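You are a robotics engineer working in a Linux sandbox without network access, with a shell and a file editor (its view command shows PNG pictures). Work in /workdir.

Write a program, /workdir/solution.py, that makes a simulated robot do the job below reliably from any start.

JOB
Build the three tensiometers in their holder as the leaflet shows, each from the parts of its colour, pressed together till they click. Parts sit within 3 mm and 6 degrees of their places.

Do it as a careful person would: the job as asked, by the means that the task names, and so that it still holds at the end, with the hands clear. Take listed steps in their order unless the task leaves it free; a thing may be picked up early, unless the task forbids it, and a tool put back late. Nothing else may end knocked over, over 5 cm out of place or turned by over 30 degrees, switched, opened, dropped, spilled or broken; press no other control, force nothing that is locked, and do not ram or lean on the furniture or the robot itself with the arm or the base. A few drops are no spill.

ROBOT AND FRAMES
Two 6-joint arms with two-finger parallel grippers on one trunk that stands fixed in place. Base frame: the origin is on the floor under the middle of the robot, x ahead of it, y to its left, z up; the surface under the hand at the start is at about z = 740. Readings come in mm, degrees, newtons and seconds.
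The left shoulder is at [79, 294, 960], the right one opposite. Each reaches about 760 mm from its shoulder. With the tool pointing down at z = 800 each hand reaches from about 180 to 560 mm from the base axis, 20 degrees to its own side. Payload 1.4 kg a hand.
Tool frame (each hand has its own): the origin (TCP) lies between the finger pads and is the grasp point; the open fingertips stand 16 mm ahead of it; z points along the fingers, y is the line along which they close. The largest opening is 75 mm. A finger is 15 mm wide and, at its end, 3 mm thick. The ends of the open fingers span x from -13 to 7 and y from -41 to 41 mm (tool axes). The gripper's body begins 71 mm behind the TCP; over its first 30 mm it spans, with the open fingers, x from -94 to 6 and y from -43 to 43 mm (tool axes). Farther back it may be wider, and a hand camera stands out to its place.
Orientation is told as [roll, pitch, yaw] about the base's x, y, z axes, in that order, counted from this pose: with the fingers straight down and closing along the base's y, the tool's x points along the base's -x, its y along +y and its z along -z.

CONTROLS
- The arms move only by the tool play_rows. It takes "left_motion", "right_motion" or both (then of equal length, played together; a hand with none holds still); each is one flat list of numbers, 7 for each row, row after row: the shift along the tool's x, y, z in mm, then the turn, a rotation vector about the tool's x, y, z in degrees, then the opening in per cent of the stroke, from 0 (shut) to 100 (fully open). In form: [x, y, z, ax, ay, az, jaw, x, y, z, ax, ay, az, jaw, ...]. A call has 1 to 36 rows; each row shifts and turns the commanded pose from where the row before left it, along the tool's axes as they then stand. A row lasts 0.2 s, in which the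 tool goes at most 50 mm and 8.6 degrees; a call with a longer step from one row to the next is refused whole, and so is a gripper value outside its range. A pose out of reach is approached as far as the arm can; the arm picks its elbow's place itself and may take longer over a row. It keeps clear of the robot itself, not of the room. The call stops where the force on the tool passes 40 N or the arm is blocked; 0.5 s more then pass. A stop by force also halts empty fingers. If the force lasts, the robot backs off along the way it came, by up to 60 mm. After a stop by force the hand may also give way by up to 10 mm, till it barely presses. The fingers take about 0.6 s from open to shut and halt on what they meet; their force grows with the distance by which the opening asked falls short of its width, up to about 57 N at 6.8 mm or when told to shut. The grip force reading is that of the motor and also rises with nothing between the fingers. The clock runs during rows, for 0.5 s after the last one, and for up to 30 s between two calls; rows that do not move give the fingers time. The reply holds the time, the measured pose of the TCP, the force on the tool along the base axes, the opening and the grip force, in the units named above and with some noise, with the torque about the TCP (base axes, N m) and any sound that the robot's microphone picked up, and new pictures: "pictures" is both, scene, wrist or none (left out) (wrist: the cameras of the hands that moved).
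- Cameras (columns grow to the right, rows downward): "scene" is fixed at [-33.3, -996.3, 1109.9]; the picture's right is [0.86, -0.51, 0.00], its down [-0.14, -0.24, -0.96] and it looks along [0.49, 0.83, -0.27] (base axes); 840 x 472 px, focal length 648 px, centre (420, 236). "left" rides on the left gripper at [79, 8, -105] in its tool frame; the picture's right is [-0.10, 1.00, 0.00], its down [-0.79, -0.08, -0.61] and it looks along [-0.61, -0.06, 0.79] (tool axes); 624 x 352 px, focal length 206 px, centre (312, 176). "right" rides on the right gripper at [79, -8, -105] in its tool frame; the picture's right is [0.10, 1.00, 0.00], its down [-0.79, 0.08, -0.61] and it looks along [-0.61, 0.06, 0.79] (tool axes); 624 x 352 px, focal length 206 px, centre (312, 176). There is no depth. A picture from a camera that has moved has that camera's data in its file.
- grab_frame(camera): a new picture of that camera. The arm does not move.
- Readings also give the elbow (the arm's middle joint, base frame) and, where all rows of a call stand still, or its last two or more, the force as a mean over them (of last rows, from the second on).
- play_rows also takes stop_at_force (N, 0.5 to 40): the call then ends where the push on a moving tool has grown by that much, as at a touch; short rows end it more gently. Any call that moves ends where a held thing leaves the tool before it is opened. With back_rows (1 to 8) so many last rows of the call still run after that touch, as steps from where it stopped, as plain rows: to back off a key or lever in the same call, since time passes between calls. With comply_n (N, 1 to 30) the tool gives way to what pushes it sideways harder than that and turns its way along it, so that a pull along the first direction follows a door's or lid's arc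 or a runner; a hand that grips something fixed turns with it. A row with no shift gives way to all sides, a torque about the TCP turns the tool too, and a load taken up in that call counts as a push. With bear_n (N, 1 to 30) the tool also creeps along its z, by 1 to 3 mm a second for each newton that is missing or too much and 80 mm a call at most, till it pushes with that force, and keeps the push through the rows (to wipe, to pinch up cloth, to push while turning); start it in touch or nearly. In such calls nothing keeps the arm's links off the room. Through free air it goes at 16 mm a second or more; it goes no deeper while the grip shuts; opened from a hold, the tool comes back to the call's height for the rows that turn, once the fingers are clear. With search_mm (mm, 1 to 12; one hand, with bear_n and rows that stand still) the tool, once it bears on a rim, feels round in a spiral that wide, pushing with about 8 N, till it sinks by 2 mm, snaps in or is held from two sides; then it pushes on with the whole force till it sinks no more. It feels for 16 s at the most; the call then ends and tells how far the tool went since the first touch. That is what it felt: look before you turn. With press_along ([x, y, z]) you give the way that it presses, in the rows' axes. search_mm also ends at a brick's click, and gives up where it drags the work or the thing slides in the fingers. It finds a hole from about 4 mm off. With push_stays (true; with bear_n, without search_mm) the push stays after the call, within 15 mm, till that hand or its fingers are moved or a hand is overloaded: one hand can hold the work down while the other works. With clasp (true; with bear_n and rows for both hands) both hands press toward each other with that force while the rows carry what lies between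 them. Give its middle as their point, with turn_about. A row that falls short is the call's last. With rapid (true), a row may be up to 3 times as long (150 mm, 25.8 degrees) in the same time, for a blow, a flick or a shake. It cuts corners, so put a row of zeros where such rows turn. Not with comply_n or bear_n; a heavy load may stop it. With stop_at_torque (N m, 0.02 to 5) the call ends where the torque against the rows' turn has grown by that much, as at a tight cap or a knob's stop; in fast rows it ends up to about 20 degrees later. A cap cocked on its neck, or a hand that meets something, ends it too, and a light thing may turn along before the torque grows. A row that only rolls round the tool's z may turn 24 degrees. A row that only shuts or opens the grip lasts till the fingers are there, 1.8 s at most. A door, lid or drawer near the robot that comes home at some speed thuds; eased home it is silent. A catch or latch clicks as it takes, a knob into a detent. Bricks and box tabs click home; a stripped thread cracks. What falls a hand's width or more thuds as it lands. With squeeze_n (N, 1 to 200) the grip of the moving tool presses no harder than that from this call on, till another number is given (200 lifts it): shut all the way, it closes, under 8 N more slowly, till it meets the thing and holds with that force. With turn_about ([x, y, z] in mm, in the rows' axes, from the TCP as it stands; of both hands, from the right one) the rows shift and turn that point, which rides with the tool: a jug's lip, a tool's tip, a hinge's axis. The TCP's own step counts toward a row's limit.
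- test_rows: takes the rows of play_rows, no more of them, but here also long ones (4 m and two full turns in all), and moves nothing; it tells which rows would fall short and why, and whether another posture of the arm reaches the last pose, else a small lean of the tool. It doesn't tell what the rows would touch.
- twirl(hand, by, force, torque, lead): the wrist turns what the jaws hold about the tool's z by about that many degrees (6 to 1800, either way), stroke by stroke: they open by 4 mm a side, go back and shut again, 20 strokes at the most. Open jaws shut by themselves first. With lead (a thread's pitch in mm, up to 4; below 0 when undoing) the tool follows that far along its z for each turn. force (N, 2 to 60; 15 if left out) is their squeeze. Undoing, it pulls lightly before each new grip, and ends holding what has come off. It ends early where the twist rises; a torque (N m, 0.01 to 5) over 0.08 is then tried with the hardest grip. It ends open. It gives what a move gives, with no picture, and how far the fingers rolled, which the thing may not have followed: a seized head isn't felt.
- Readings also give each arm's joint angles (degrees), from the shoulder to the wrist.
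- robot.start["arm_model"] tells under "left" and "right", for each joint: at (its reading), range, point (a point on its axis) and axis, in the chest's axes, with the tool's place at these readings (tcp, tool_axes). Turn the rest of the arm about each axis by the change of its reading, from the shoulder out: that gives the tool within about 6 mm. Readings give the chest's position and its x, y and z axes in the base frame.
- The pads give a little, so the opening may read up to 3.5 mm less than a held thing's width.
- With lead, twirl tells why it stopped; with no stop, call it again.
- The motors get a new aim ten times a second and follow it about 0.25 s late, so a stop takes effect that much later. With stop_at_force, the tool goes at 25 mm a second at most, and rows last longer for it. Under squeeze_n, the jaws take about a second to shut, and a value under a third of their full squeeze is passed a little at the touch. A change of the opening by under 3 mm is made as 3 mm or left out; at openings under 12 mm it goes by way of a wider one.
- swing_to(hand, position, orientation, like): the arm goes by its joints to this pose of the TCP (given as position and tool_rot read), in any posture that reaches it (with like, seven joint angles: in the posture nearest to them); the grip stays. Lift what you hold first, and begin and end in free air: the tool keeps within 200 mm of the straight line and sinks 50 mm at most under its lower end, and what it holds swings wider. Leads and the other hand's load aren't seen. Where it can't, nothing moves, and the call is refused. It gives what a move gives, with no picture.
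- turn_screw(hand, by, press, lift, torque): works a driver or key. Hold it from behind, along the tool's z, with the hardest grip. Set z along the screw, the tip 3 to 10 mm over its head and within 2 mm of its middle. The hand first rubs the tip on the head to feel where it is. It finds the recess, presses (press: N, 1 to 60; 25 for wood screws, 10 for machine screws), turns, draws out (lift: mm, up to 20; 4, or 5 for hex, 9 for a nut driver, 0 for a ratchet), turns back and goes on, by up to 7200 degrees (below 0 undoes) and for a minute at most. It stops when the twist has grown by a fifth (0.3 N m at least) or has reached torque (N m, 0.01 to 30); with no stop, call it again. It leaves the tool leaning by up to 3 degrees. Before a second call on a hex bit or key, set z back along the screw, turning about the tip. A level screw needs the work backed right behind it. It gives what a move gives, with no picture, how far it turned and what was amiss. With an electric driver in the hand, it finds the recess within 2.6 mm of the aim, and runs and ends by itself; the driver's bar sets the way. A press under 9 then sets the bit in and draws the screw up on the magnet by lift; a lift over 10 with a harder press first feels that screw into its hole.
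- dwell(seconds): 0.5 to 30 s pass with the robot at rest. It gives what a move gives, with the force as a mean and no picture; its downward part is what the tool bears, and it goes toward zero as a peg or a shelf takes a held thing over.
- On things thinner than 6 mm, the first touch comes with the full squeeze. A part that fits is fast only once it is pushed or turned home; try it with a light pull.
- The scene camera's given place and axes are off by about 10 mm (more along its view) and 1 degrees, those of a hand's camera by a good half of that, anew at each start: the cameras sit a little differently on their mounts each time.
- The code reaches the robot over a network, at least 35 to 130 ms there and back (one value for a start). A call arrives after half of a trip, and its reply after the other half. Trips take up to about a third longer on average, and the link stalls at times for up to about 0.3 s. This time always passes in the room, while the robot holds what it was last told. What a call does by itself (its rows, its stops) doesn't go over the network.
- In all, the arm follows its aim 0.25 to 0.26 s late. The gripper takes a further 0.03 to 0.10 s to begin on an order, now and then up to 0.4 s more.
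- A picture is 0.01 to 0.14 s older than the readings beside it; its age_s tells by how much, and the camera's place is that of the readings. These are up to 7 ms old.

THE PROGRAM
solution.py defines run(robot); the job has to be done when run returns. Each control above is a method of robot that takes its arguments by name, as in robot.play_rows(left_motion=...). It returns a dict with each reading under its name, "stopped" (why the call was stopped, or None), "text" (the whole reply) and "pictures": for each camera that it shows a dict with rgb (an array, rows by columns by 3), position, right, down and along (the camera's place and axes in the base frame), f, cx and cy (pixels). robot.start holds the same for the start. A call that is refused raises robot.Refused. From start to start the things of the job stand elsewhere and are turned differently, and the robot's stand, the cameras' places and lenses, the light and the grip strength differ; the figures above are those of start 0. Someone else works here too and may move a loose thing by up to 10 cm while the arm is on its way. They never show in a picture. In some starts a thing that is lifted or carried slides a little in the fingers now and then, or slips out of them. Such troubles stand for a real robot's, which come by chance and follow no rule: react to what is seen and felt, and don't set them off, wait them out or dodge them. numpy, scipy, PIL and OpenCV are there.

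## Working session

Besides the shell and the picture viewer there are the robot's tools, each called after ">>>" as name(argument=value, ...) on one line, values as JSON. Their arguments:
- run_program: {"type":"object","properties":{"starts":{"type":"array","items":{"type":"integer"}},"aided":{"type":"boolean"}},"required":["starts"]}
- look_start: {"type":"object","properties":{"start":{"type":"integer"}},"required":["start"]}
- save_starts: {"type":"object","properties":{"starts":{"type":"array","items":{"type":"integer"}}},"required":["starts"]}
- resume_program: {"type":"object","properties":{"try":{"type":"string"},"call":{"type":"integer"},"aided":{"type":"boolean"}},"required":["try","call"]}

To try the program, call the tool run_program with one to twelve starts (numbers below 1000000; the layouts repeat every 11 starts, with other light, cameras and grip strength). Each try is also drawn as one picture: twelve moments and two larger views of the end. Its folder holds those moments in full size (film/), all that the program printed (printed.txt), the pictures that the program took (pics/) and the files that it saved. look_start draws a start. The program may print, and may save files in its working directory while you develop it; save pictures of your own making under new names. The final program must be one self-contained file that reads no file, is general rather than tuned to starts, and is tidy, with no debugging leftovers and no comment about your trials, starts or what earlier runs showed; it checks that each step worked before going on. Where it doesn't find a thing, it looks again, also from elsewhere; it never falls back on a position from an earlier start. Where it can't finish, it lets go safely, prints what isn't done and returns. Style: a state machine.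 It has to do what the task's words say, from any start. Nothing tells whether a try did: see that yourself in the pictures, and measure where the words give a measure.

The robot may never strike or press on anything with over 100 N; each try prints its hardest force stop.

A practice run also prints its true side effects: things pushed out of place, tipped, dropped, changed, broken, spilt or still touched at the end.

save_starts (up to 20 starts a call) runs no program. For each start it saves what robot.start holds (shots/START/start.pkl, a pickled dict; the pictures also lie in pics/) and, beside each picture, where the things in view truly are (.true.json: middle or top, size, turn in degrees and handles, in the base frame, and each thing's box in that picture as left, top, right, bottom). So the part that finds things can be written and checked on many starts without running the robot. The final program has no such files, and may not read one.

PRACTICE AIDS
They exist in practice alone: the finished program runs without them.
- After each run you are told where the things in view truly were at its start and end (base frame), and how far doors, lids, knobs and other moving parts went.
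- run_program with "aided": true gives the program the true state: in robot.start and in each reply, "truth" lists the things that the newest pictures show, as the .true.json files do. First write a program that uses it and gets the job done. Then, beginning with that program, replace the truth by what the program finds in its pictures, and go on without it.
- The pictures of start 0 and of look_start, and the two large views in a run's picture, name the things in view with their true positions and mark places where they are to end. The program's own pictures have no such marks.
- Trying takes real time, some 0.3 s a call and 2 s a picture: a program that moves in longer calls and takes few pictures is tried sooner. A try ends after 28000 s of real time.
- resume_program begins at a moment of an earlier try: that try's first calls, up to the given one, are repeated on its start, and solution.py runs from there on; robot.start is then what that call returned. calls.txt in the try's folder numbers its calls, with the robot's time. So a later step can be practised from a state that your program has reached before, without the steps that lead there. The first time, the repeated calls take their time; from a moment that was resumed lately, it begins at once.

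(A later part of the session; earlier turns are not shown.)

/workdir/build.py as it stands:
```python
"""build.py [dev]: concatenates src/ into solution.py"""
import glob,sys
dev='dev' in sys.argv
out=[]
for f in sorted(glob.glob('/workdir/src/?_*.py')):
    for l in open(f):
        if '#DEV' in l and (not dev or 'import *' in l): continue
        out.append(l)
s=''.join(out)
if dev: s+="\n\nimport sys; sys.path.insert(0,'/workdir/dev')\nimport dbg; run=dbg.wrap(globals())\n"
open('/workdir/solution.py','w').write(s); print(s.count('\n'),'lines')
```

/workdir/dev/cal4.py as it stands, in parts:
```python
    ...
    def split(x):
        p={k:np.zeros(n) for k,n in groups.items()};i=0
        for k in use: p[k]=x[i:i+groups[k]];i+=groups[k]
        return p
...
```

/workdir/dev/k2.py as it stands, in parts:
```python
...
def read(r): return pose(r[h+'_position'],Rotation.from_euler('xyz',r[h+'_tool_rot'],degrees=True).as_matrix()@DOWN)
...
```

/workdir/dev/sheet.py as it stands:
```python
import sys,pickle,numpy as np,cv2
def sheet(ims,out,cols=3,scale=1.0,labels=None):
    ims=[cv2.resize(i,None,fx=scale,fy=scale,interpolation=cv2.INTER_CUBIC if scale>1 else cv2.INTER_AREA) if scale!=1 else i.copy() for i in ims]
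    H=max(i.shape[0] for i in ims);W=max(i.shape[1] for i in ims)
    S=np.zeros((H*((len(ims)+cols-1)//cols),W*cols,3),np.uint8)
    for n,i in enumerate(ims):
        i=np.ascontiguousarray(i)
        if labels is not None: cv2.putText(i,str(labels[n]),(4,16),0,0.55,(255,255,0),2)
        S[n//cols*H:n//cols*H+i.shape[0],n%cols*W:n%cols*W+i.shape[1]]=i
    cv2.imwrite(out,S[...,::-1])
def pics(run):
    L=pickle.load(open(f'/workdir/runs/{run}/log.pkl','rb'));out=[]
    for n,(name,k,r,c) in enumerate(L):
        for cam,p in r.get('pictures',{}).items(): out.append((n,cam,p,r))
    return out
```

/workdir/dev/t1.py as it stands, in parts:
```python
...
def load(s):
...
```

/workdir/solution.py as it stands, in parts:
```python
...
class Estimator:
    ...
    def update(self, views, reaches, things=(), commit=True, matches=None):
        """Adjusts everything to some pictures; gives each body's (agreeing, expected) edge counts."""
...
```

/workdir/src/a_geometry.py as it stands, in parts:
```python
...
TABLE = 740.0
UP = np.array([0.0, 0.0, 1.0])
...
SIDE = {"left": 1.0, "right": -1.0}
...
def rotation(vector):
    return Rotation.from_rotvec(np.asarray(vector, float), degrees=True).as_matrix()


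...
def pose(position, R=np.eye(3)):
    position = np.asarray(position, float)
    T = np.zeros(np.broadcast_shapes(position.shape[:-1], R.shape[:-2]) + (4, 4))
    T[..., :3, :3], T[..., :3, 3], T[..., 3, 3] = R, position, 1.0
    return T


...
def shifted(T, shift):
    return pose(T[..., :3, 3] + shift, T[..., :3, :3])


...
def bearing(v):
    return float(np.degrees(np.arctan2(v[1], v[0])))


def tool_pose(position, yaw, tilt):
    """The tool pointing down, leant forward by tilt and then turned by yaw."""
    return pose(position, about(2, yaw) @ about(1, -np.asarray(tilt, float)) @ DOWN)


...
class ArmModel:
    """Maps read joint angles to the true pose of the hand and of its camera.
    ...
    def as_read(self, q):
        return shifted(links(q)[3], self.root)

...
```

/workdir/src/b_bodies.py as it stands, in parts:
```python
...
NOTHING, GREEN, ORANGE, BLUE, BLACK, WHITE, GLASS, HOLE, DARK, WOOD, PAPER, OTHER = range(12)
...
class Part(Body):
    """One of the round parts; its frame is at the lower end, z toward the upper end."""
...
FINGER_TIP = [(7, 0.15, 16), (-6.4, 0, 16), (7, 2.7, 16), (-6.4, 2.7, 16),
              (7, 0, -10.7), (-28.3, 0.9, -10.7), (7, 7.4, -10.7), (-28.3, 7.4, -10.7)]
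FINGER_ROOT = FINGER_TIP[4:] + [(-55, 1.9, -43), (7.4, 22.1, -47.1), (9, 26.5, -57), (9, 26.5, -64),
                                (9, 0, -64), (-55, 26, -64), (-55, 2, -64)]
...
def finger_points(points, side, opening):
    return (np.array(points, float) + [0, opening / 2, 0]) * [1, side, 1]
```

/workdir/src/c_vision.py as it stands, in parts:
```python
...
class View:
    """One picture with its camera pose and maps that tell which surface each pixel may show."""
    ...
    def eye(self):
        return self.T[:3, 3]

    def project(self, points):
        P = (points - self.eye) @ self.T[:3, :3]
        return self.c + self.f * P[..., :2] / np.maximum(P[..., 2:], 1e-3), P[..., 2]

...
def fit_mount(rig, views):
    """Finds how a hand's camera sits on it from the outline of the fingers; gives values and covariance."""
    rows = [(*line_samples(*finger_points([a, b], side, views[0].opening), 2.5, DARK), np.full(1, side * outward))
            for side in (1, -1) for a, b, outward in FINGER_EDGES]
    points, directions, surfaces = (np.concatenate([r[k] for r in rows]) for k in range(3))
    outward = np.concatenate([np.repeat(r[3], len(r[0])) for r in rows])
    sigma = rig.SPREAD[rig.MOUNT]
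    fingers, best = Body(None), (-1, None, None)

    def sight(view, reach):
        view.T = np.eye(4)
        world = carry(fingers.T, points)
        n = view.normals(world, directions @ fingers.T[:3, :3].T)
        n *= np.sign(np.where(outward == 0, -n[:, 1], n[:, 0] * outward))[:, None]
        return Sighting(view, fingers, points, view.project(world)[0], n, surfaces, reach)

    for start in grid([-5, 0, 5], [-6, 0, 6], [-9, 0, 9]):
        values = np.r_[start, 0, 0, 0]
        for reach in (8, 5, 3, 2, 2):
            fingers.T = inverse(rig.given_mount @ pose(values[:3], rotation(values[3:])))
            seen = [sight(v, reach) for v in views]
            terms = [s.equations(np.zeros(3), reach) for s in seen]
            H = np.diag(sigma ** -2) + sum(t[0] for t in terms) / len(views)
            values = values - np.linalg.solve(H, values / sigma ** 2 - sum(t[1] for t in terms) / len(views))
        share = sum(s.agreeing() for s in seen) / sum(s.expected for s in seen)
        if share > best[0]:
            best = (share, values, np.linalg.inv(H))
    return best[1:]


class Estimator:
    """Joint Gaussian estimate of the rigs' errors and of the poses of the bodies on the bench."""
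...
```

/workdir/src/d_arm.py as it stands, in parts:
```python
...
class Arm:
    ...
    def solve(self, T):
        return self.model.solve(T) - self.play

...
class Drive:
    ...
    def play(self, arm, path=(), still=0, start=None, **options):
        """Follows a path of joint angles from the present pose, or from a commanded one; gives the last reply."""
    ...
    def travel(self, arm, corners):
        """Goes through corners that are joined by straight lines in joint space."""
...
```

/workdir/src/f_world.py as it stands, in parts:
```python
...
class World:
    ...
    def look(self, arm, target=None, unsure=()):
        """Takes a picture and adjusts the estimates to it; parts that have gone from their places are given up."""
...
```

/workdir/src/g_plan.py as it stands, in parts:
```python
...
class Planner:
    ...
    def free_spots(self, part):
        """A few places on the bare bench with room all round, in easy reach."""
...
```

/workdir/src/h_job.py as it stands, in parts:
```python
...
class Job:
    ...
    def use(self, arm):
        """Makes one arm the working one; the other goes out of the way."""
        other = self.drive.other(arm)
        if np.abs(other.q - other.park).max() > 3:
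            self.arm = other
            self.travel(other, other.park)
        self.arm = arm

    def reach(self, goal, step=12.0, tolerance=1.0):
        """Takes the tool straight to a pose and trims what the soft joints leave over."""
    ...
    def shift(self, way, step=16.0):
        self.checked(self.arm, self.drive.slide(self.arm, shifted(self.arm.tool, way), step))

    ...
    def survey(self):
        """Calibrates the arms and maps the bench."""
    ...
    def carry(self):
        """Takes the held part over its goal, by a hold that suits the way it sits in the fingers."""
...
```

```bash
cd /workdir && grep -n -B2 -A2 ' w 0.0 ' runs/022_start3/log.txt | cut -c1-150 | head -30; sed -n 8,22p runs/022_start3/log.txt | cut -c1-150; ls runs/022_start3/L*; python -c "
import cv2,numpy as np,glob
f=sorted(glob.glob('runs/022_start3/L*.jpg'))
ims=[cv2.resize(cv2.imread(x)[280:480,480:780],None,fx=1.5,fy=1.5) for x in f[3:23]]
import sys;sys.path.insert(0,'dev');from sheet import sheet
sheet([i[...,::-1] for i in ims],'v/a.png',4,labels=[x[-8:-4] for x in f[3:23]])
"
```

```text
10-299 441.2 left 4 [372.4, -83.7, 774.7] [-2.1, -46.1, -49.8] w 55.5 g 0.1 F [0.6, -0.6, 1.3]  
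11-300 442.2 left 2 [372.4, -84.3, 772.8] [-2.1, -46.0, -49.9] w 55.5 g 0.2 F [-1.5, 2.2, 2.2]  
12:301 446.3 left 2 [373.0, -85.1, 772.9] [-2.1, -46.5, -49.9] w 0.0 g 42.7 F [0.0, 0.3, 0.1]  
13:302 447.7 left 4 [372.1, -84.2, 796.5] [-2.1, -46.4, -50.0] w 0.0 g 43.3 F [1.5, -1.2, -1.3]  
14:303 449.3 left 5 [373.1, -84.1, 773.7] [-2.1, -46.3, -49.8] w 0.0 g 43.5 F [-1.5, 1.6, 1.3]  
15-304 450.6 left 2 [373.1, -84.9, 773.7] [-2.1, -46.3, -49.9] w 57.9 g 0.0 F [-0.4, -0.1, 0.0]  
16-305 451.8 left 3 [373.1, -84.3, 796.9] [-2.1, -46.3, -49.9] w 57.9 g 0.0 F [-0.1, 0.3, -2.5]  
--
50-339 496.3 left 2 [373.1, -90.2, 794.2] [-2.2, -38.3, -50.0] w 57.8 g 0.1 F [-2.5, 3.3, 1.5]  
51-340 498.1 left 5 [373.2, -90.2, 773.2] [-2.2, -38.4, -49.9] w 57.8 g 0.2 F [0.9, 0.0, 1.4]  
52:341 502.5 left 2 [375.0, -90.1, 773.4] [-2.0, -38.6, -49.9] w 0.0 g 0.0 F [-0.4, 0.6, 0.7]  
53:342 503.8 left 4 [374.2, -89.9, 795.0] [-2.0, -38.3, -49.9] w 0.0 g 0.1 F [0.0, -1.1, -2.0]  
54:343 505.4 left 5 [374.9, -89.9, 776.2] [-2.2, -38.3, -49.8] w 0.0 g 0.1 F [-1.1, 0.9, 1.3]  
55-344 506.7 left 2 [374.1, -90.3, 775.8] [-2.2, -38.6, -49.9] w 57.5 g 0.1 F [0.5, -0.3, 0.3]  
56-345 507.9 left 3 [374.4, -89.3, 799.1] [-2.2, -38.6, -49.8] w 57.5 g 0.1 F [0.5, -1.1, -1.6]  
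--
61-350 514.5 left 2 [363.9, -90.4, 773.0] [-2.3, -38.2, -50.0] w 39.2 g 4.3 F [0.0, 0.7, 0.3]  
62-351 516.0 left 4 [363.8, -90.5, 791.6] [-2.2, -38.2, -50.1] w 22.6 g 0.1 F [-2.6, 2.9, 2.7]  stopped in row 3 (left hand): the held thing left the 
63:352 517.4 left 4 [364.2, -90.5, 774.0] [-2.2, -38.2, -50.0] w 0.0 g 21.2 F [-0.6, 0.4, 2.5]  
64-353 518.7 left 2 [364.4, -90.3, 773.8] [-2.2, -38.2, -50.0] w 57.8 g 0.0 F [0.2, 0.5, 2.0]  
65-354 519.9 left 3 [364.6, -89.7, 796.8] [-2.2, -38.1, -50.0] w 57.8 g 0.0 F [-0.6, 0.4, -1.8]  
--
101-390 566.8 left 2 [368.1, -93.6, 773.9] [-2.2, -31.3, -50.0] w 57.6 g 0.1 F [0.2, -0.4, -0.9]  
102-391 567.8 left 2 [368.2, -94.2, 774.8] [-2.2, -31.3, -50.1] w 57.6 g 0.2 F [-0.3, -0.1, -0.4]  
103:392 572.1 left 2 [368.3, -94.2, 775.1] [-2.2, -31.3, -50.1] w 0.0 g 0.0 F [0.2, -0.9, -1.6]  
104:393 573.5 left 4 [368.6, -94.0, 799.8] [-2.2, -31.3, -50.1] w 0.0 g 0.0 F [-0.2, 0.3, -1.2]  
105:394 575.0 left 5 [367.6, -94.1, 777.2] [-2.2, -31.3, -50.1] w 0.0 g 0.0 F [0.2, 0.1, 1.4]  
106-395 576.4 left 2 [368.6, -94.5, 777.0] [-2.2, -31.3, -50.1] w 57.8 g 0.1 F [-1.9, 2.8, 1.1]  
107-396 577.5 left 3 [368.7, -93.5, 799.4] [-2.2, -31.1, -50.1] w 57.8 g 0.1 F [0.1, -0.2, -1.7]  
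--
297 438.7 left 2 [372.2, -83.7, 792.2] [-2.5, -45.8, -49.6] w 55.5 g 0.2 F [-0.7, -0.4, -1.0]  
298 439.6 left 2 [372.2, -83.7, 792.2] [-2.5, -45.8, -49.6] w 55.5 g 0.0 F [0.1, -0.5, -1.8]  
299 441.2 left 4 [372.4, -83.7, 774.7] [-2.1, -46.1, -49.8] w 55.5 g 0.1 F [0.6, -0.6, 1.3]  
300 442.2 left 2 [372.4, -84.3, 772.8] [-2.1, -46.0, -49.9] w 55.5 g 0.2 F [-1.5, 2.2, 2.2]  
301 446.3 left 2 [373.0, -85.1, 772.9] [-2.1, -46.5, -49.9] w 0.0 g 42.7 F [0.0, 0.3, 0.1]  
302 447.7 left 4 [372.1, -84.2, 796.5] [-2.1, -46.4, -50.0] w 0.0 g 43.3 F [1.5, -1.2, -1.3]  
303 449.3 left 5 [373.1, -84.1, 773.7] [-2.1, -46.3, -49.8] w 0.0 g 43.5 F [-1.5, 1.6, 1.3]  
304 450.6 left 2 [373.1, -84.9, 773.7] [-2.1, -46.3, -49.9] w 57.9 g 0.0 F [-0.4, -0.1, 0.0]  
305 451.8 left 3 [373.1, -84.3, 796.9] [-2.1, -46.3, -49.9] w 57.9 g 0.0 F [-0.1, 0.3, -2.5]  
306 452.7 left 2 [373.1, -84.3, 796.9] [-2.1, -46.4, -49.9] w 57.9 g 0.2 F [0.3, -0.8, -2.2]  
307 453.7 left 2 [374.5, -87.7, 795.7] [-2.5, -46.4, -49.7] w 57.9 g 0.0 F [-1.8, 2.2, 0.5]  
308 454.7 left 2 [373.6, -86.6, 791.5] [-2.0, -46.0, -49.7] w 57.9 g 0.1 F [-1.1, 3.0, 1.5]  
309 455.6 left 2 [373.6, -86.6, 791.6] [-2.0, -46.0, -49.7] w 57.9 g 0.1 F [-1.0, 2.5, 0.6]  
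310 457.2 left 4 [371.9, -88.2, 772.6] [-2.9, -46.1, -49.5] w 57.9 g 0.0 F [-0.3, 0.5, 0.9]  
311 459.4 left 2 [372.3, -88.2, 771.9] [-2.9, -46.0, -49.5] w 39.5 g 3.5 F [-0.4, -0.1, -0.2]  
runs/022_start3/L053.jpg
runs/022_start3/L054.jpg
runs/022_start3/L055.jpg
runs/022_start3/L056.jpg
runs/022_start3/L057.jpg
runs/022_start3/L058.jpg
runs/022_start3/L059.jpg
runs/022_start3/L060.jpg
runs/022_start3/L061.jpg
runs/022_start3/L062.jpg
runs/022_start3/L063.jpg
runs/022_start3/L064.jpg
runs/022_start3/L065.jpg
runs/022_start3/L066.jpg
runs/022_start3/L067.jpg
runs/022_start3/L068.jpg
runs/022_start3/L069.jpg
runs/022_start3/L070.jpg
runs/022_start3/L071.jpg
runs/022_start3/L072.jpg
runs/022_start3/L073.jpg
runs/022_start3/L074.jpg
runs/022_start3/L075.jpg
```

View /workdir/v/a.png

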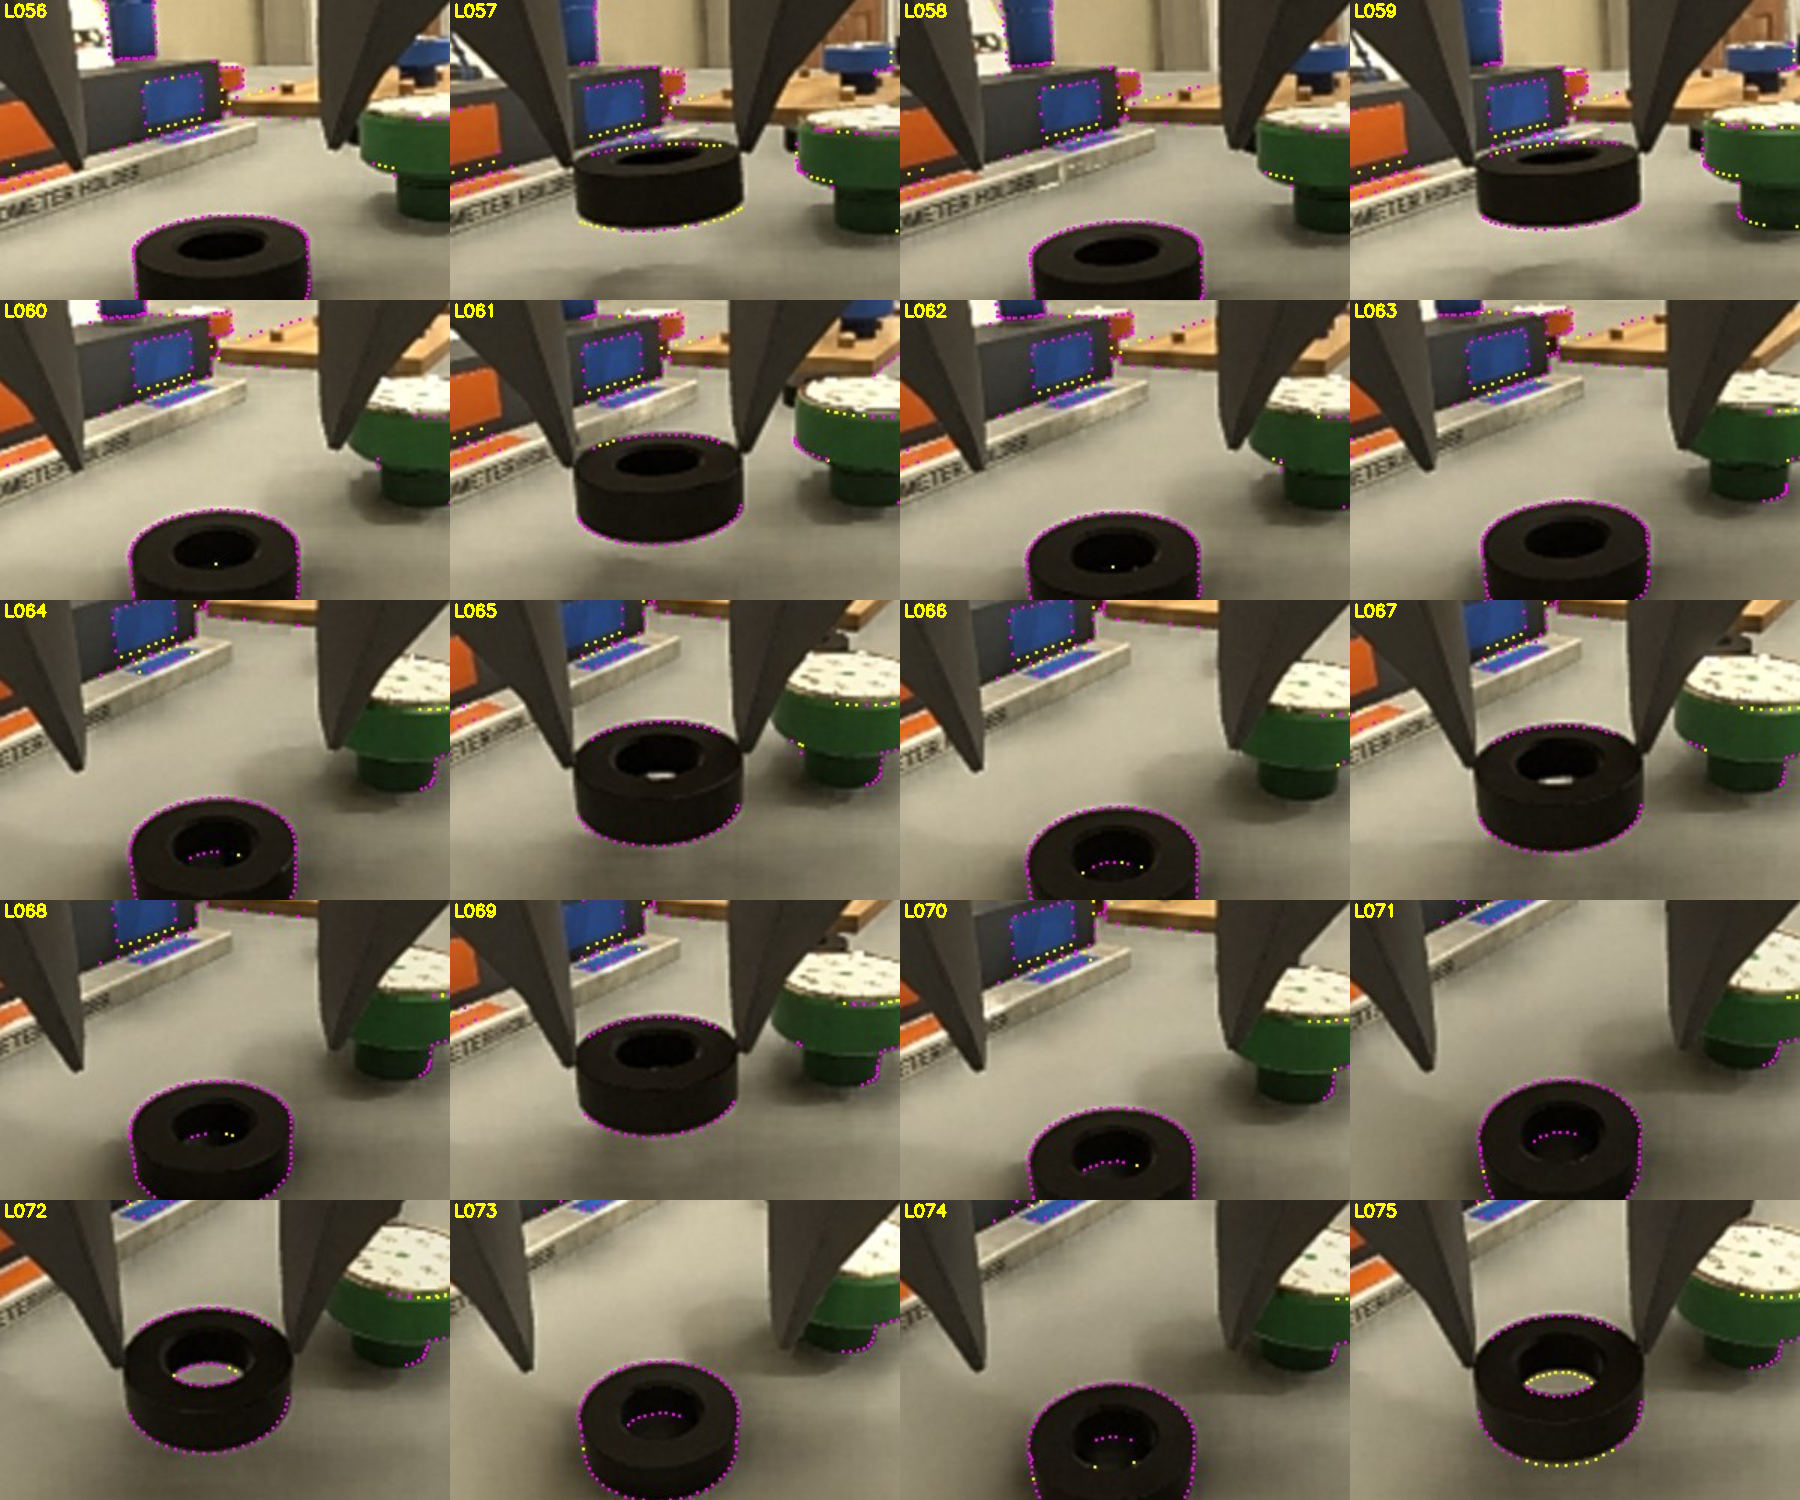

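```bash
cd /workdir && cat > dev/lib.py <<'E'
import sys,pickle,json,glob,os
sys.path.insert(0,'/workdir/dev')
G={'__name__':'solution'}
exec(open('/workdir/solution.py').read(),G)
globals().update({k:v for k,v in G.items() if k!='__name__'})
from sheet import sheet
def picture(path):
    p=json.load(open(path[:-4]+'.json')); p['rgb']=cv2.imread(path)[...,::-1]; return p
E
cat runs/022_start3/pics/$(ls runs/022_start3/pics | grep json | head -1); ls runs/022_start3/pics | head -4; ls runs/016_start3/pics | head -30 | tr '\n' ' '
cat > /tmp/t.py <<'E'
from lib import *
job,*_=pickle.load(open('/workdir/runs/018_start3/ck_0301.pkl','rb'))
job0,*_=pickle.load(open('/workdir/runs/018_start3/ck_0032.pkl','rb'))
for a,b in zip(job.drive.arms,job0.drive.arms): print(a.hand,a.model.values[22:],b.model.values[22:])
E
cd dev && python /tmp/t.py 2>&1 | tail -3; PYTHONPATH=/workdir/dev python /tmp/t.py
```

```text
{"position": [273.2, -158.7, 1004.1], "right": [-0.6235, 0.7818, 0.0009], "down": [0.4244, 0.3374, 0.8402], "along": [0.6566, 0.5243, -0.5423], "f": 205.6, "cx": 312.0, "cy": 176.0, "age_s": 0.051}332_right.json
332_right.png
335_left.json
335_left.png
000_left.json 000_left.png 000_right.json 000_right.png 000_scene.json 000_scene.png 003_left.json 003_left.png 006_left.json 006_left.png 009_left.json 009_left.png 011_left.json 011_left.png 014_left.json 014_left.png 017_left.json 017_left.png 021_right.json 021_right.png 023_right.json 023_right.png 026_right.json 026_right.png 028_right.json 028_right.png 031_right.json 031_right.png 034_right.json 034_right.png   File "/tmp/t.py", line 1, in <module>
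    from lib import *
ModuleNotFoundError: No module named 'lib'Traceback (most recent call last):
  File "/tmp/t.py", line 1, in <module>
    from lib import *
  File "/workdir/dev/lib.py", line 4, in <module>
    exec(open('/workdir/solution.py').read(),G)
    ~~~~^^^^^^^^^^^^^^^^^^^^^^^^^^^^^^^^^^^^^^^
  File "<string>", line 10, in <module>
ModuleNotFoundError: No module named 'cv2'
```

```bash
cd /workdir && echo $PYTHONPATH; cat > /tmp/t.py <<'E'
exec(open('/workdir/dev/lib.py').read())
job,*_=pickle.load(open('/workdir/runs/018_start3/ck_0301.pkl','rb'))
job0,*_=pickle.load(open('/workdir/runs/018_start3/ck_0032.pkl','rb'))
ims=[]
for a,b in zip(job.drive.arms,job0.drive.arms):
    print(a.hand,a.model.values[22:],b.model.values[22:])
    fs=sorted(glob.glob('/workdir/runs/016_start3/pics/*_%s.png'%a.hand))
    views=[View(picture(f),a.model,75.0,(np.zeros((0,3)),np.zeros(0)),None) for f in fs[1:4]]
    v,P=fit_mount(ArmModel(a.hand),views); print('fit',v,np.sqrt(np.diag(P)))
    for vals in (v,a.model.values[22:]):
        im=cv2.resize(picture(fs[2])['rgb'],None,fx=3,fy=3,interpolation=cv2.INTER_CUBIC)
        w=views[0]; w.T=a.model.given_mount@pose(vals[:3],rotation(vals[3:]))
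        for side in (1,-1):
            for p in w.project(finger_points(FINGER_TIP+FINGER_ROOT,side,75.0))[0]: cv2.circle(im,tuple(((p+.5)*3).astype(int)),3,(255,0,0),-1)
        ims.append(im[::-1,::-1][150:750,450:1450])
sheet(ims,'/workdir/v/a.png',2)
E
python /tmp/t.py
```

```text
left [-1.6  6.  -9.7 -0.1  0.1 -0.5] [  0.1   7.9 -15.5  -0.   -0.2  -0.1]
fit [ 3.4  3.2 -0.6 -0.2  0.3 -0.1] [1.1 1.2 1.8 0.4 0.4 0.4]
right [ 1.2 -1.3 -4.5  0.1  1.  -0.4] [ 2.2 -1.9 -3.7  0.1  0.8 -0.1]
fit [-2.3 -0.  -2.1  0.  -0.2 -0. ] [1.2 2.1 3.1 0.4 0.4 0.4]
```

View /workdir/v/a.png

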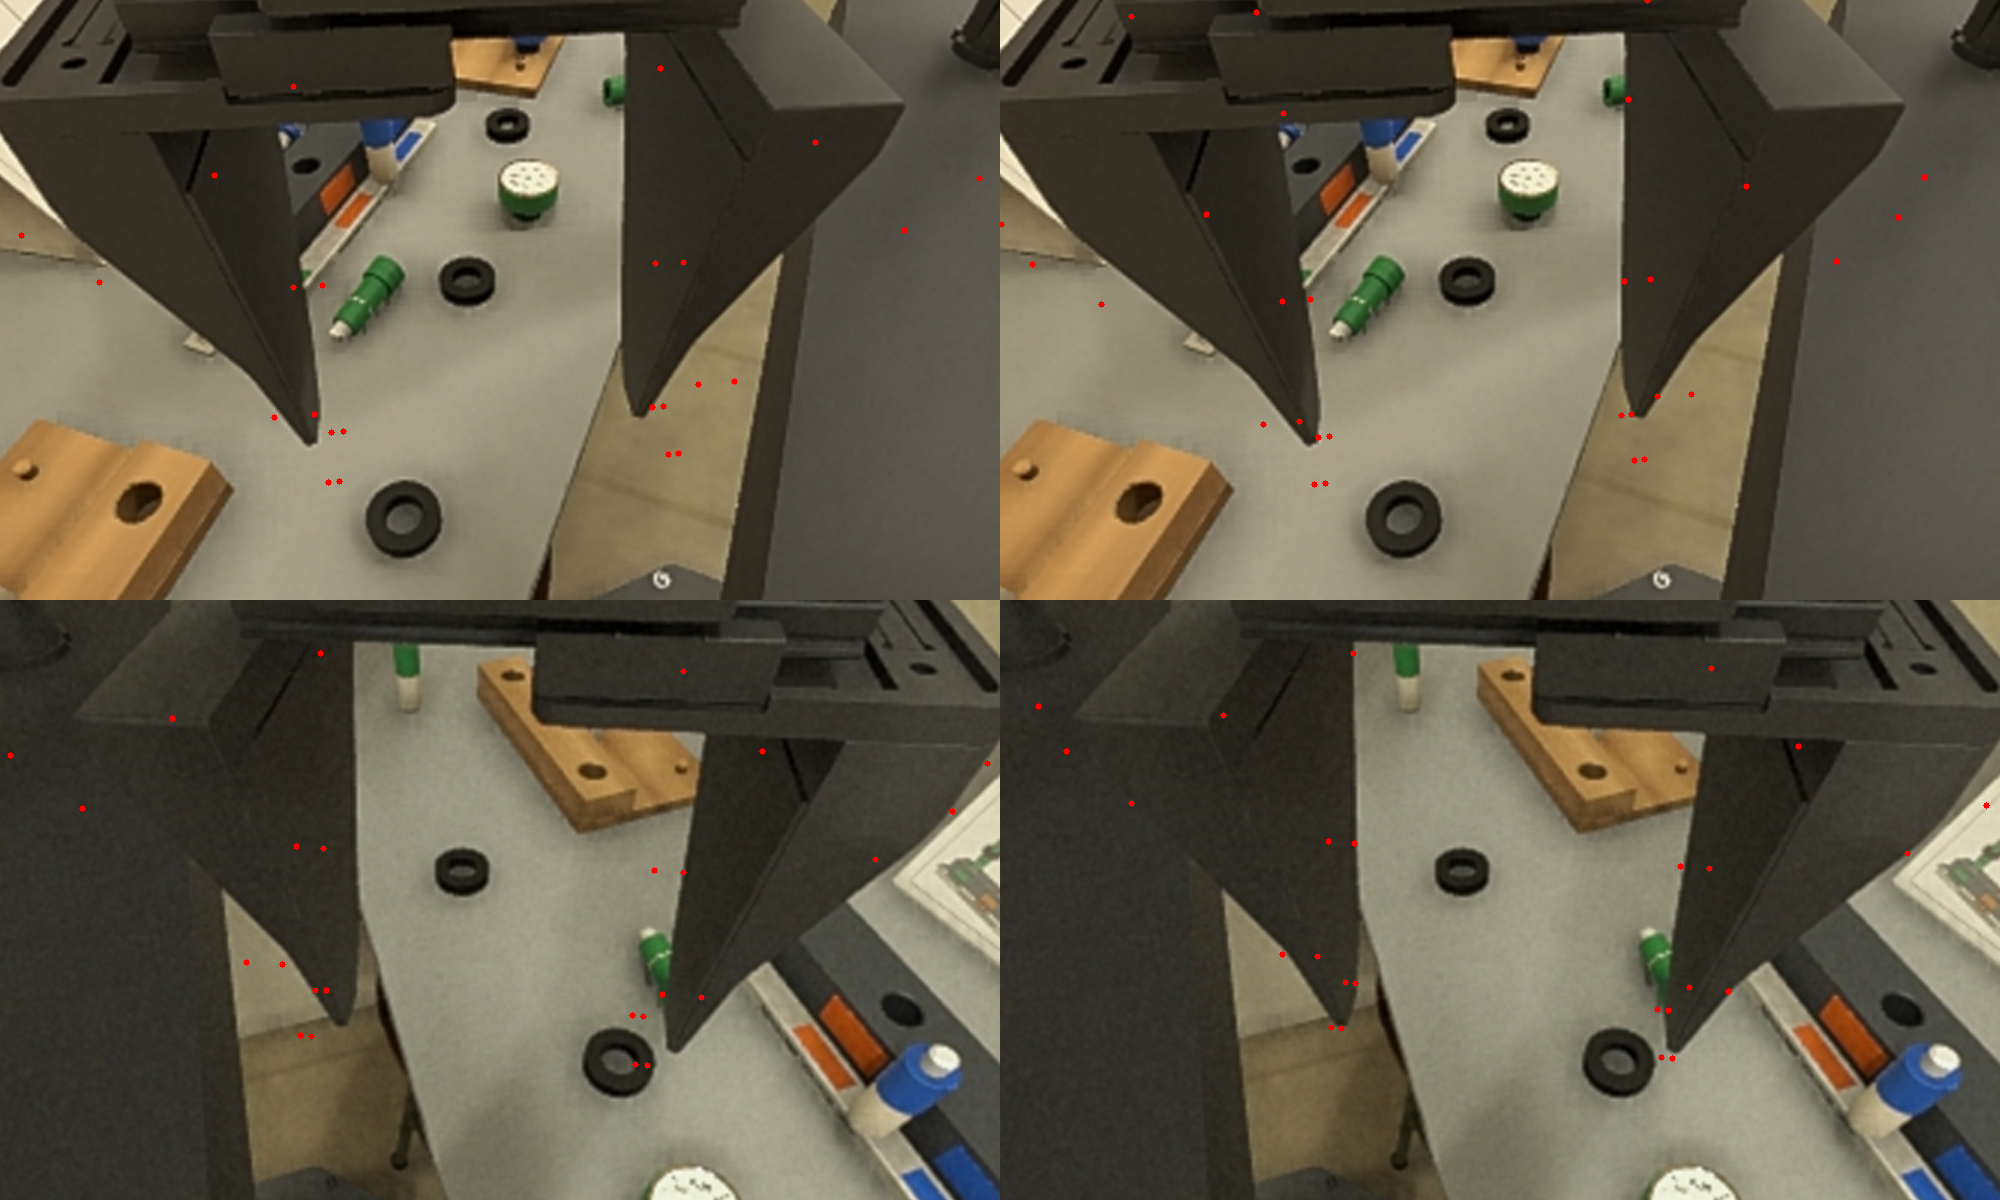

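```bash
cd /workdir && python - <<'E'
s=open('src/c_vision.py').read()
s=s.replace("""        view.T = np.eye(4)
        world = carry(fingers.T, points)""","""        view.T, view.hidden[:] = np.eye(4), 0
        world = carry(fingers.T, points)""")
s=s.replace("    return best[1:]\n\n\nclass Estimator","    print('mount', best[0], best[1])  #DEV\n    return best[1:]\n\n\nclass Estimator")
open('src/c_vision.py','w').write(s)
E
python build.py dev; cat > /tmp/t.py <<'E'
exec(open('/workdir/dev/lib.py').read())
ims=[]
for n in range(11):
  start,L=pickle.load(open('/workdir/runs/015_start%d/survey.pkl'%n,'rb'))
  for hand in SIDE:
    m=ArmModel(hand); rs=[r for h,r in L if h==hand]
    views=[View(r['pictures'][hand],m,r[hand+'_width'],(np.zeros((0,3)),np.zeros(0)),None) for r in rs[:3]]
    vals,P=fit_mount(m,views)
    w=views[0]; w.T=m.given_mount@pose(vals[:3],rotation(vals[3:]))
    im=cv2.resize(rs[0]['pictures'][hand]['rgb'],None,fx=2,fy=2,interpolation=cv2.INTER_CUBIC)
    for side in (1,-1):
        for p in w.project(finger_points(FINGER_TIP+FINGER_ROOT[4:6],side,w.opening))[0]: cv2.circle(im,tuple(((p+.5)*2).astype(int)),2,(255,0,0),-1)
    ims.append(im[::-1,::-1][240:440,420:830])
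print(np.sqrt(np.diag(P)))
sheet(ims,'/workdir/v/a.png',4)
E
python /tmp/t.py
```

```text
2242 lines
mount 0.9298245614035088 [-0.3 -6.1 -3.7  0.2  0.1  0.2]
mount 0.8640350877192983 [-2.4 -2.1  1.1  0.2 -0.3 -0.3]
mount 0.9517543859649122 [-1.2 -3.5  2.8 -0.1 -0.  -0.1]
mount 0.8859649122807017 [ 0.8 -4.   9.3  0.4  0.   0. ]
mount 0.9210526315789473 [-3.2 -4.3  0.2 -0.1 -0.1  0.3]
mount 0.9122807017543859 [-1.7 -1.7  4.7  0.4  0.1  0.3]
mount 0.9605263157894737 [-2.1 -3.7 -5.7  0.2 -0.2  0. ]
mount 0.9429824561403509 [ 3.9 -1.8 -3.8  0.2  0.4  0.3]
mount 0.9210526315789473 [-8.3 -0.9 -1.7  0.7 -0.3  0.5]
mount 0.8157894736842105 [-5.5  4.2 -5.2  0.1 -0.2  0.5]
mount 0.9649122807017544 [ -1.4  -8.8 -13.6   0.7   0.    0. ]
mount 0.956140350877193 [ 2.  -2.3 -1.8  0.3  0.4  0.8]
mount 0.6052631578947368 [  3.1  -9.2 -13.7   0.3   0.2  -0.2]
mount 0.9035087719298246 [-1.7  1.2 13.3  0.1  0.   0.3]
mount 0.9210526315789473 [3.9 0.9 4.7 0.3 0.1 0.2]
mount 0.8991228070175439 [ 0.3 -3.4 -4.6  0.4 -0.2 -0.2]
mount 0.956140350877193 [ -2.6  -4.5 -12.1   0.4  -0.   -0.2]
mount 0.8991228070175439 [ 0.8 -0.1  1.3  0.7 -0.1 -0.4]
mount 0.956140350877193 [ 2.7 -2.1 -4.8  0.1  0.2  0.3]
mount 0.9385964912280702 [-2.  -6.1 -5.4  0.6 -0.3 -0.2]
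mount 0.9385964912280702 [-1.2 -2.3  0.2  0.3  0.2  0.3]
mount 0.8947368421052632 [ 0.3 -1.1  0.1  0.5 -0.1 -0.1]
[0.8 0.4 0.5 0.2 0.3 0.2]
```

View /workdir/v/a.png

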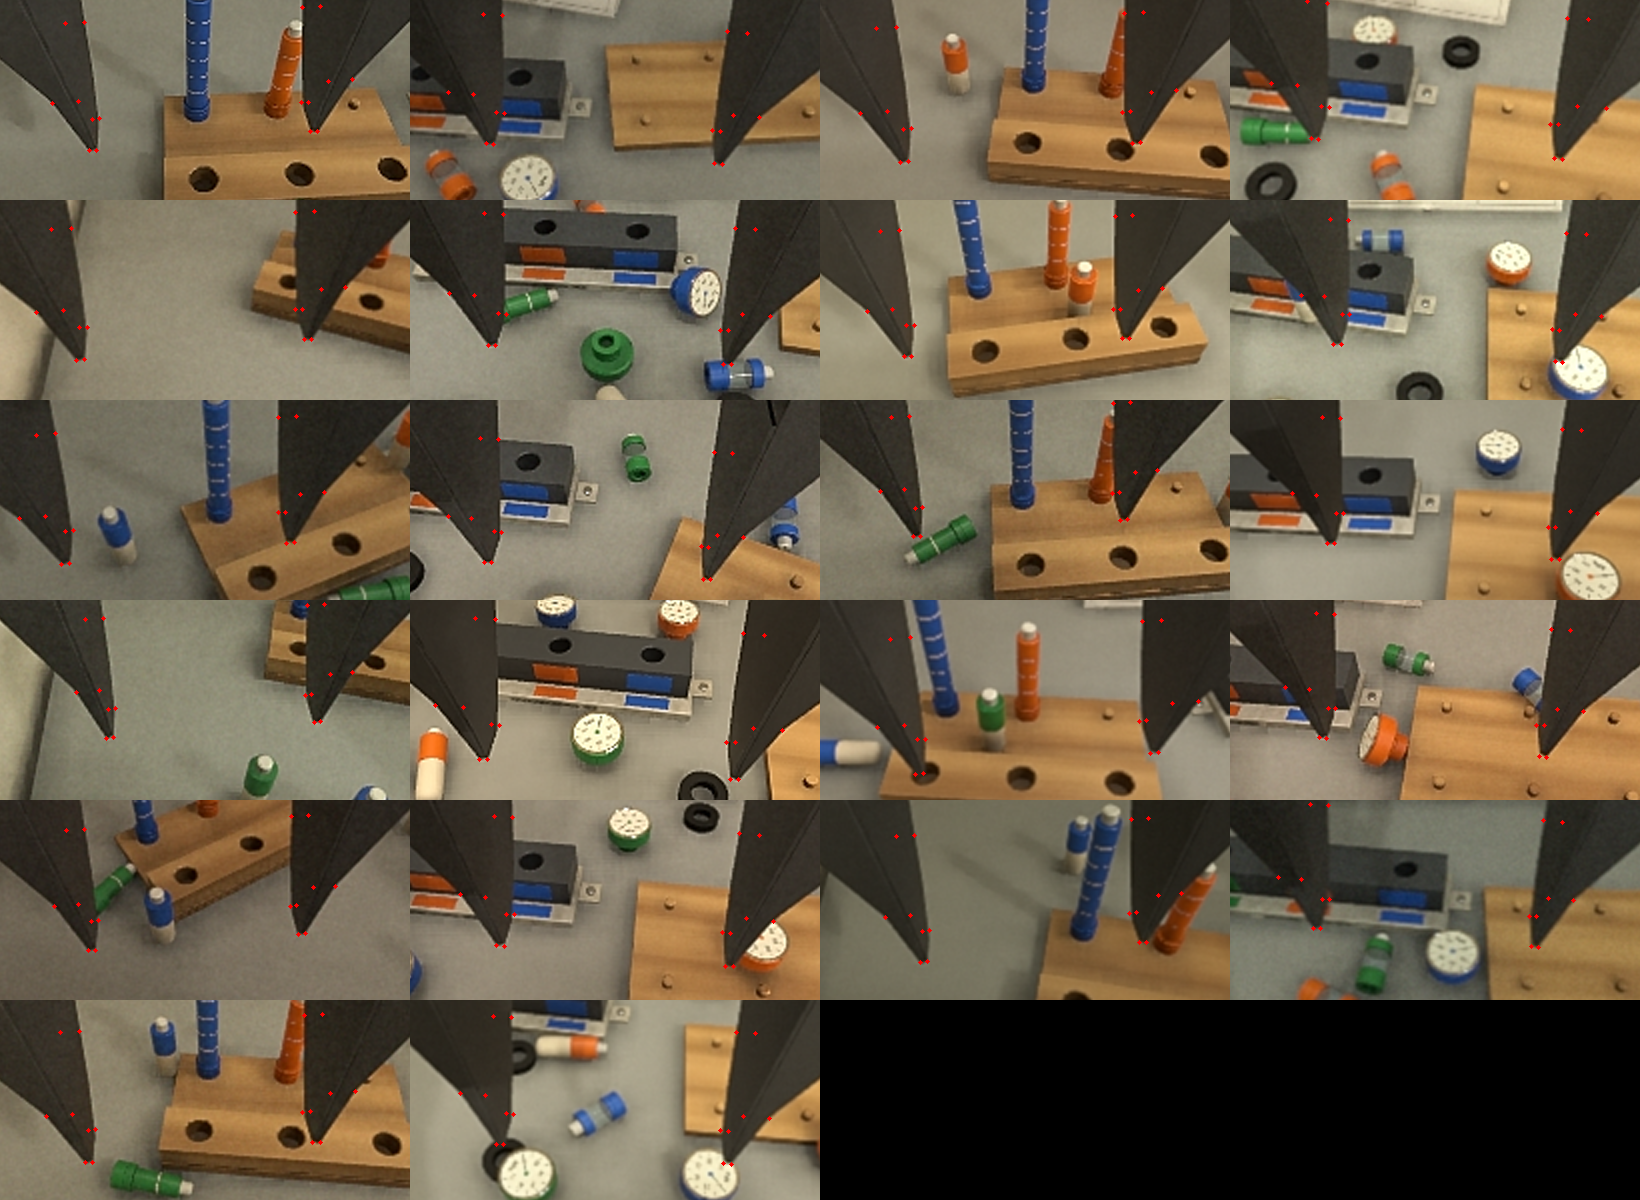

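```bash
cd /workdir && cat > /tmp/t.py <<'E'
exec(open('/workdir/dev/lib.py').read())
import io,contextlib
V=[]
for n in range(31):
  try: start=pickle.load(open('/workdir/shots/%d/start.pkl'%n,'rb'))
  except Exception: continue
  for hand in SIDE:
    m=ArmModel(hand)
    with contextlib.redirect_stdout(io.StringIO()) as f:
        vals,P=fit_mount(m,[View(start['pictures'][hand],m,start[hand+'_width'],(np.zeros((0,3)),np.zeros(0)),None)])
    V.append([float(f.getvalue().split()[1]),*vals])
V=np.array(V); np.set_printoptions(precision=2); print(len(V),V.mean(0),V.std(0),np.sort(V[:,0])[:8]); print(V[22:].mean(0),V[::2].mean(0),V[1::2].mean(0))
E
python /tmp/t.py
cat > /tmp/exp.py <<'E'
import io,contextlib
st=job.survey(); job.trace(st)
w=job.world
for arm in job.drive.arms:
  print(arm.hand,arm.model.values[22:])
  job.use(arm); spot=job.planner.free_spots(Part('collar',BLACK,pose([350,100*arm.side,740])))[0]; yaw=bearing(spot-arm.model.root); arm.jaw=42
  for lean in (-15,10,40):
    def goal(h): 
        T=tool_pose([0,0,0],yaw,lean); tip=carry(T,finger_points(FINGER_TIP,1,42)); return shifted(T,np.r_[spot[:2],TABLE+h-tip[:,2].min()])
    try: job.travel(arm,arm.solve(goal(35)))
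    except Setback as e: print(e); continue
    job.look(); job.reach(goal(8)); C=arm.read; out=[]
    for h in (6,4,2,0,-2,-4,-6,-8):
        q=arm.solve(goal(h)); job.drive.play(arm,[q],still=2,start=C); C=arm.model.as_read(q)
        out.append('%.1f'%(min(carry(arm.tool,finger_points(FINGER_TIP,s,42))[:,2].min() for s in (1,-1))-TABLE))
    print(spot,lean,out,arm.force); job.shift(40*UP)
E
```

```text
62 [ 0.94 -0.55 -1.46 -0.04  0.19  0.    0.06] [0.04 3.5  3.31 6.21 0.24 0.23 0.27] [0.82 0.83 0.84 0.86 0.87 0.87 0.88 0.88]
[ 0.94 -0.46 -0.72  0.89  0.12  0.01  0.04] [ 0.92  0.08 -1.69  0.57  0.16  0.05  0.07] [ 0.96 -1.17 -1.22 -0.64  0.22 -0.04  0.05]
```

>>> run_program(starts=[3])

```text
start 3: the program ran to its end; ended at 193 s after 115 calls; force stops 1, the hardest at 43 N; side effects: none; picture: runs/023_start3/film.png
truly, at the start (base frame, mm): ceramic cup middle [345.0, 353.0, 778.0], turned 119.0 degrees; drip collar middle [324.0, 111.0, 746.0], turned -93.0 degrees; ceramic cup middle [484.0, 236.0, 790.0], turned 36.0 degrees; drip collar middle [364.0, -73.0, 746.0], turned -48.0 degrees; ceramic cup middle [473.0, -153.0, 790.0], turned -166.0 degrees; drip collar middle [410.0, -274.0, 746.0], turned 68.0 degrees; shaft middle [423.0, -23.0, 751.0], turned 155.0 degrees; sight tube middle [314.0, -366.0, 753.0], turned -142.0 degrees; vacuum gauge middle [352.0, -170.0, 757.0], turned 142.0 degrees; shaft middle [536.0, 251.0, 807.0], turned -87.0 degrees; sight tube middle [302.0, -442.0, 753.0], turned -150.0 degrees; vacuum gauge middle [572.0, -344.0, 757.0], turned -161.0 degrees; shaft middle [531.0, 333.0, 827.0], turned -87.0 degrees; sight tube middle [593.0, -193.0, 753.0], turned 101.0 degrees; vacuum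 gauge middle [437.0, -406.0, 769.0], turned 143.0 degrees; cup rack middle [491.0, 249.0, 757.0], turned -87.0 degrees
truly, at the end (base frame, mm): ceramic cup middle [345.0, 353.0, 778.0], turned 119.0 degrees; drip collar middle [324.0, 111.0, 746.0], turned -93.0 degrees; ceramic cup middle [484.0, 236.0, 790.0], turned 36.0 degrees; drip collar middle [364.0, -73.0, 746.0], turned -48.0 degrees; ceramic cup middle [473.0, -153.0, 790.0], turned -166.0 degrees; drip collar middle [410.0, -274.0, 746.0], turned 68.0 degrees; shaft middle [423.0, -23.0, 751.0], turned 155.0 degrees; sight tube middle [314.0, -366.0, 753.0], turned -142.0 degrees; vacuum gauge middle [352.0, -170.0, 757.0], turned 142.0 degrees; shaft middle [536.0, 251.0, 807.0], turned -87.0 degrees; sight tube middle [302.0, -442.0, 753.0], turned -150.0 degrees; vacuum gauge middle [572.0, -344.0, 757.0], turned -161.0 degrees; shaft middle [531.0, 333.0, 827.0], turned -87.0 degrees; sight tube middle [593.0, -193.0, 753.0], turned 101.0 degrees; vacuum gauge middle [437.0, -406.0, 769.0], turned 143.0 degrees; cup rack middle [491.0, 249.0, 757.0], turned -87.0 degrees
mount 0.956140350877193 [-2.2 -3.8 -5.8  0.1 -0.1  0. ]
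mount 0.9342105263157895 [ 3.9 -1.7 -3.9  0.2  0.4  0.3]
[32 64s r62] choose 
left [-2.  -4.4 -5.5 -0.1 -0.2  0. ]
   look 1
[310.2  17.7 740.8] -15 ['7.6', '6.6', '3.0', '1.8', '0.3', '0.0', '-0.4', '-0.6'] [ 3.6 -3.9  8.3]
   look 2
[310.2  17.7 740.8] 10 ['6.5', '4.5', '2.5', '0.4', '-0.8', '-1.3', '-1.6', '-1.8'] [-1.5  2.1 14.9]
   look 3
[310.2  17.7 740.8] 40 ['6.9', '5.3', '2.8', '0.8', '-0.3', '-0.6', '-1.4', '-0.7'] [-11.3  16.9  36.1]
right [ 3.5 -2.  -3.6  0.1  0.5  0.2]
   look 4
[310.2  17.7 740.8] -15 ['5.2', '3.8', '2.9', '0.5', '-0.0', '-0.4', '-0.6', '-1.0'] [-1.1 -0.9 10.3]
   look 5
[310.2  17.7 740.8] 10 ['6.8', '4.7', '1.6', '0.5', '-0.4', '-0.9', '-1.2', '-1.6'] [-2.1 -4.  15.5]
   look 6
[310.2  17.7 740.8] 40 ['6.7', '4.8', '2.5', '1.0', '-0.0', '-0.6', '-1.4', '-1.9'] [ -8.2 -14.1  30.1]
END real 131 calls 115
```

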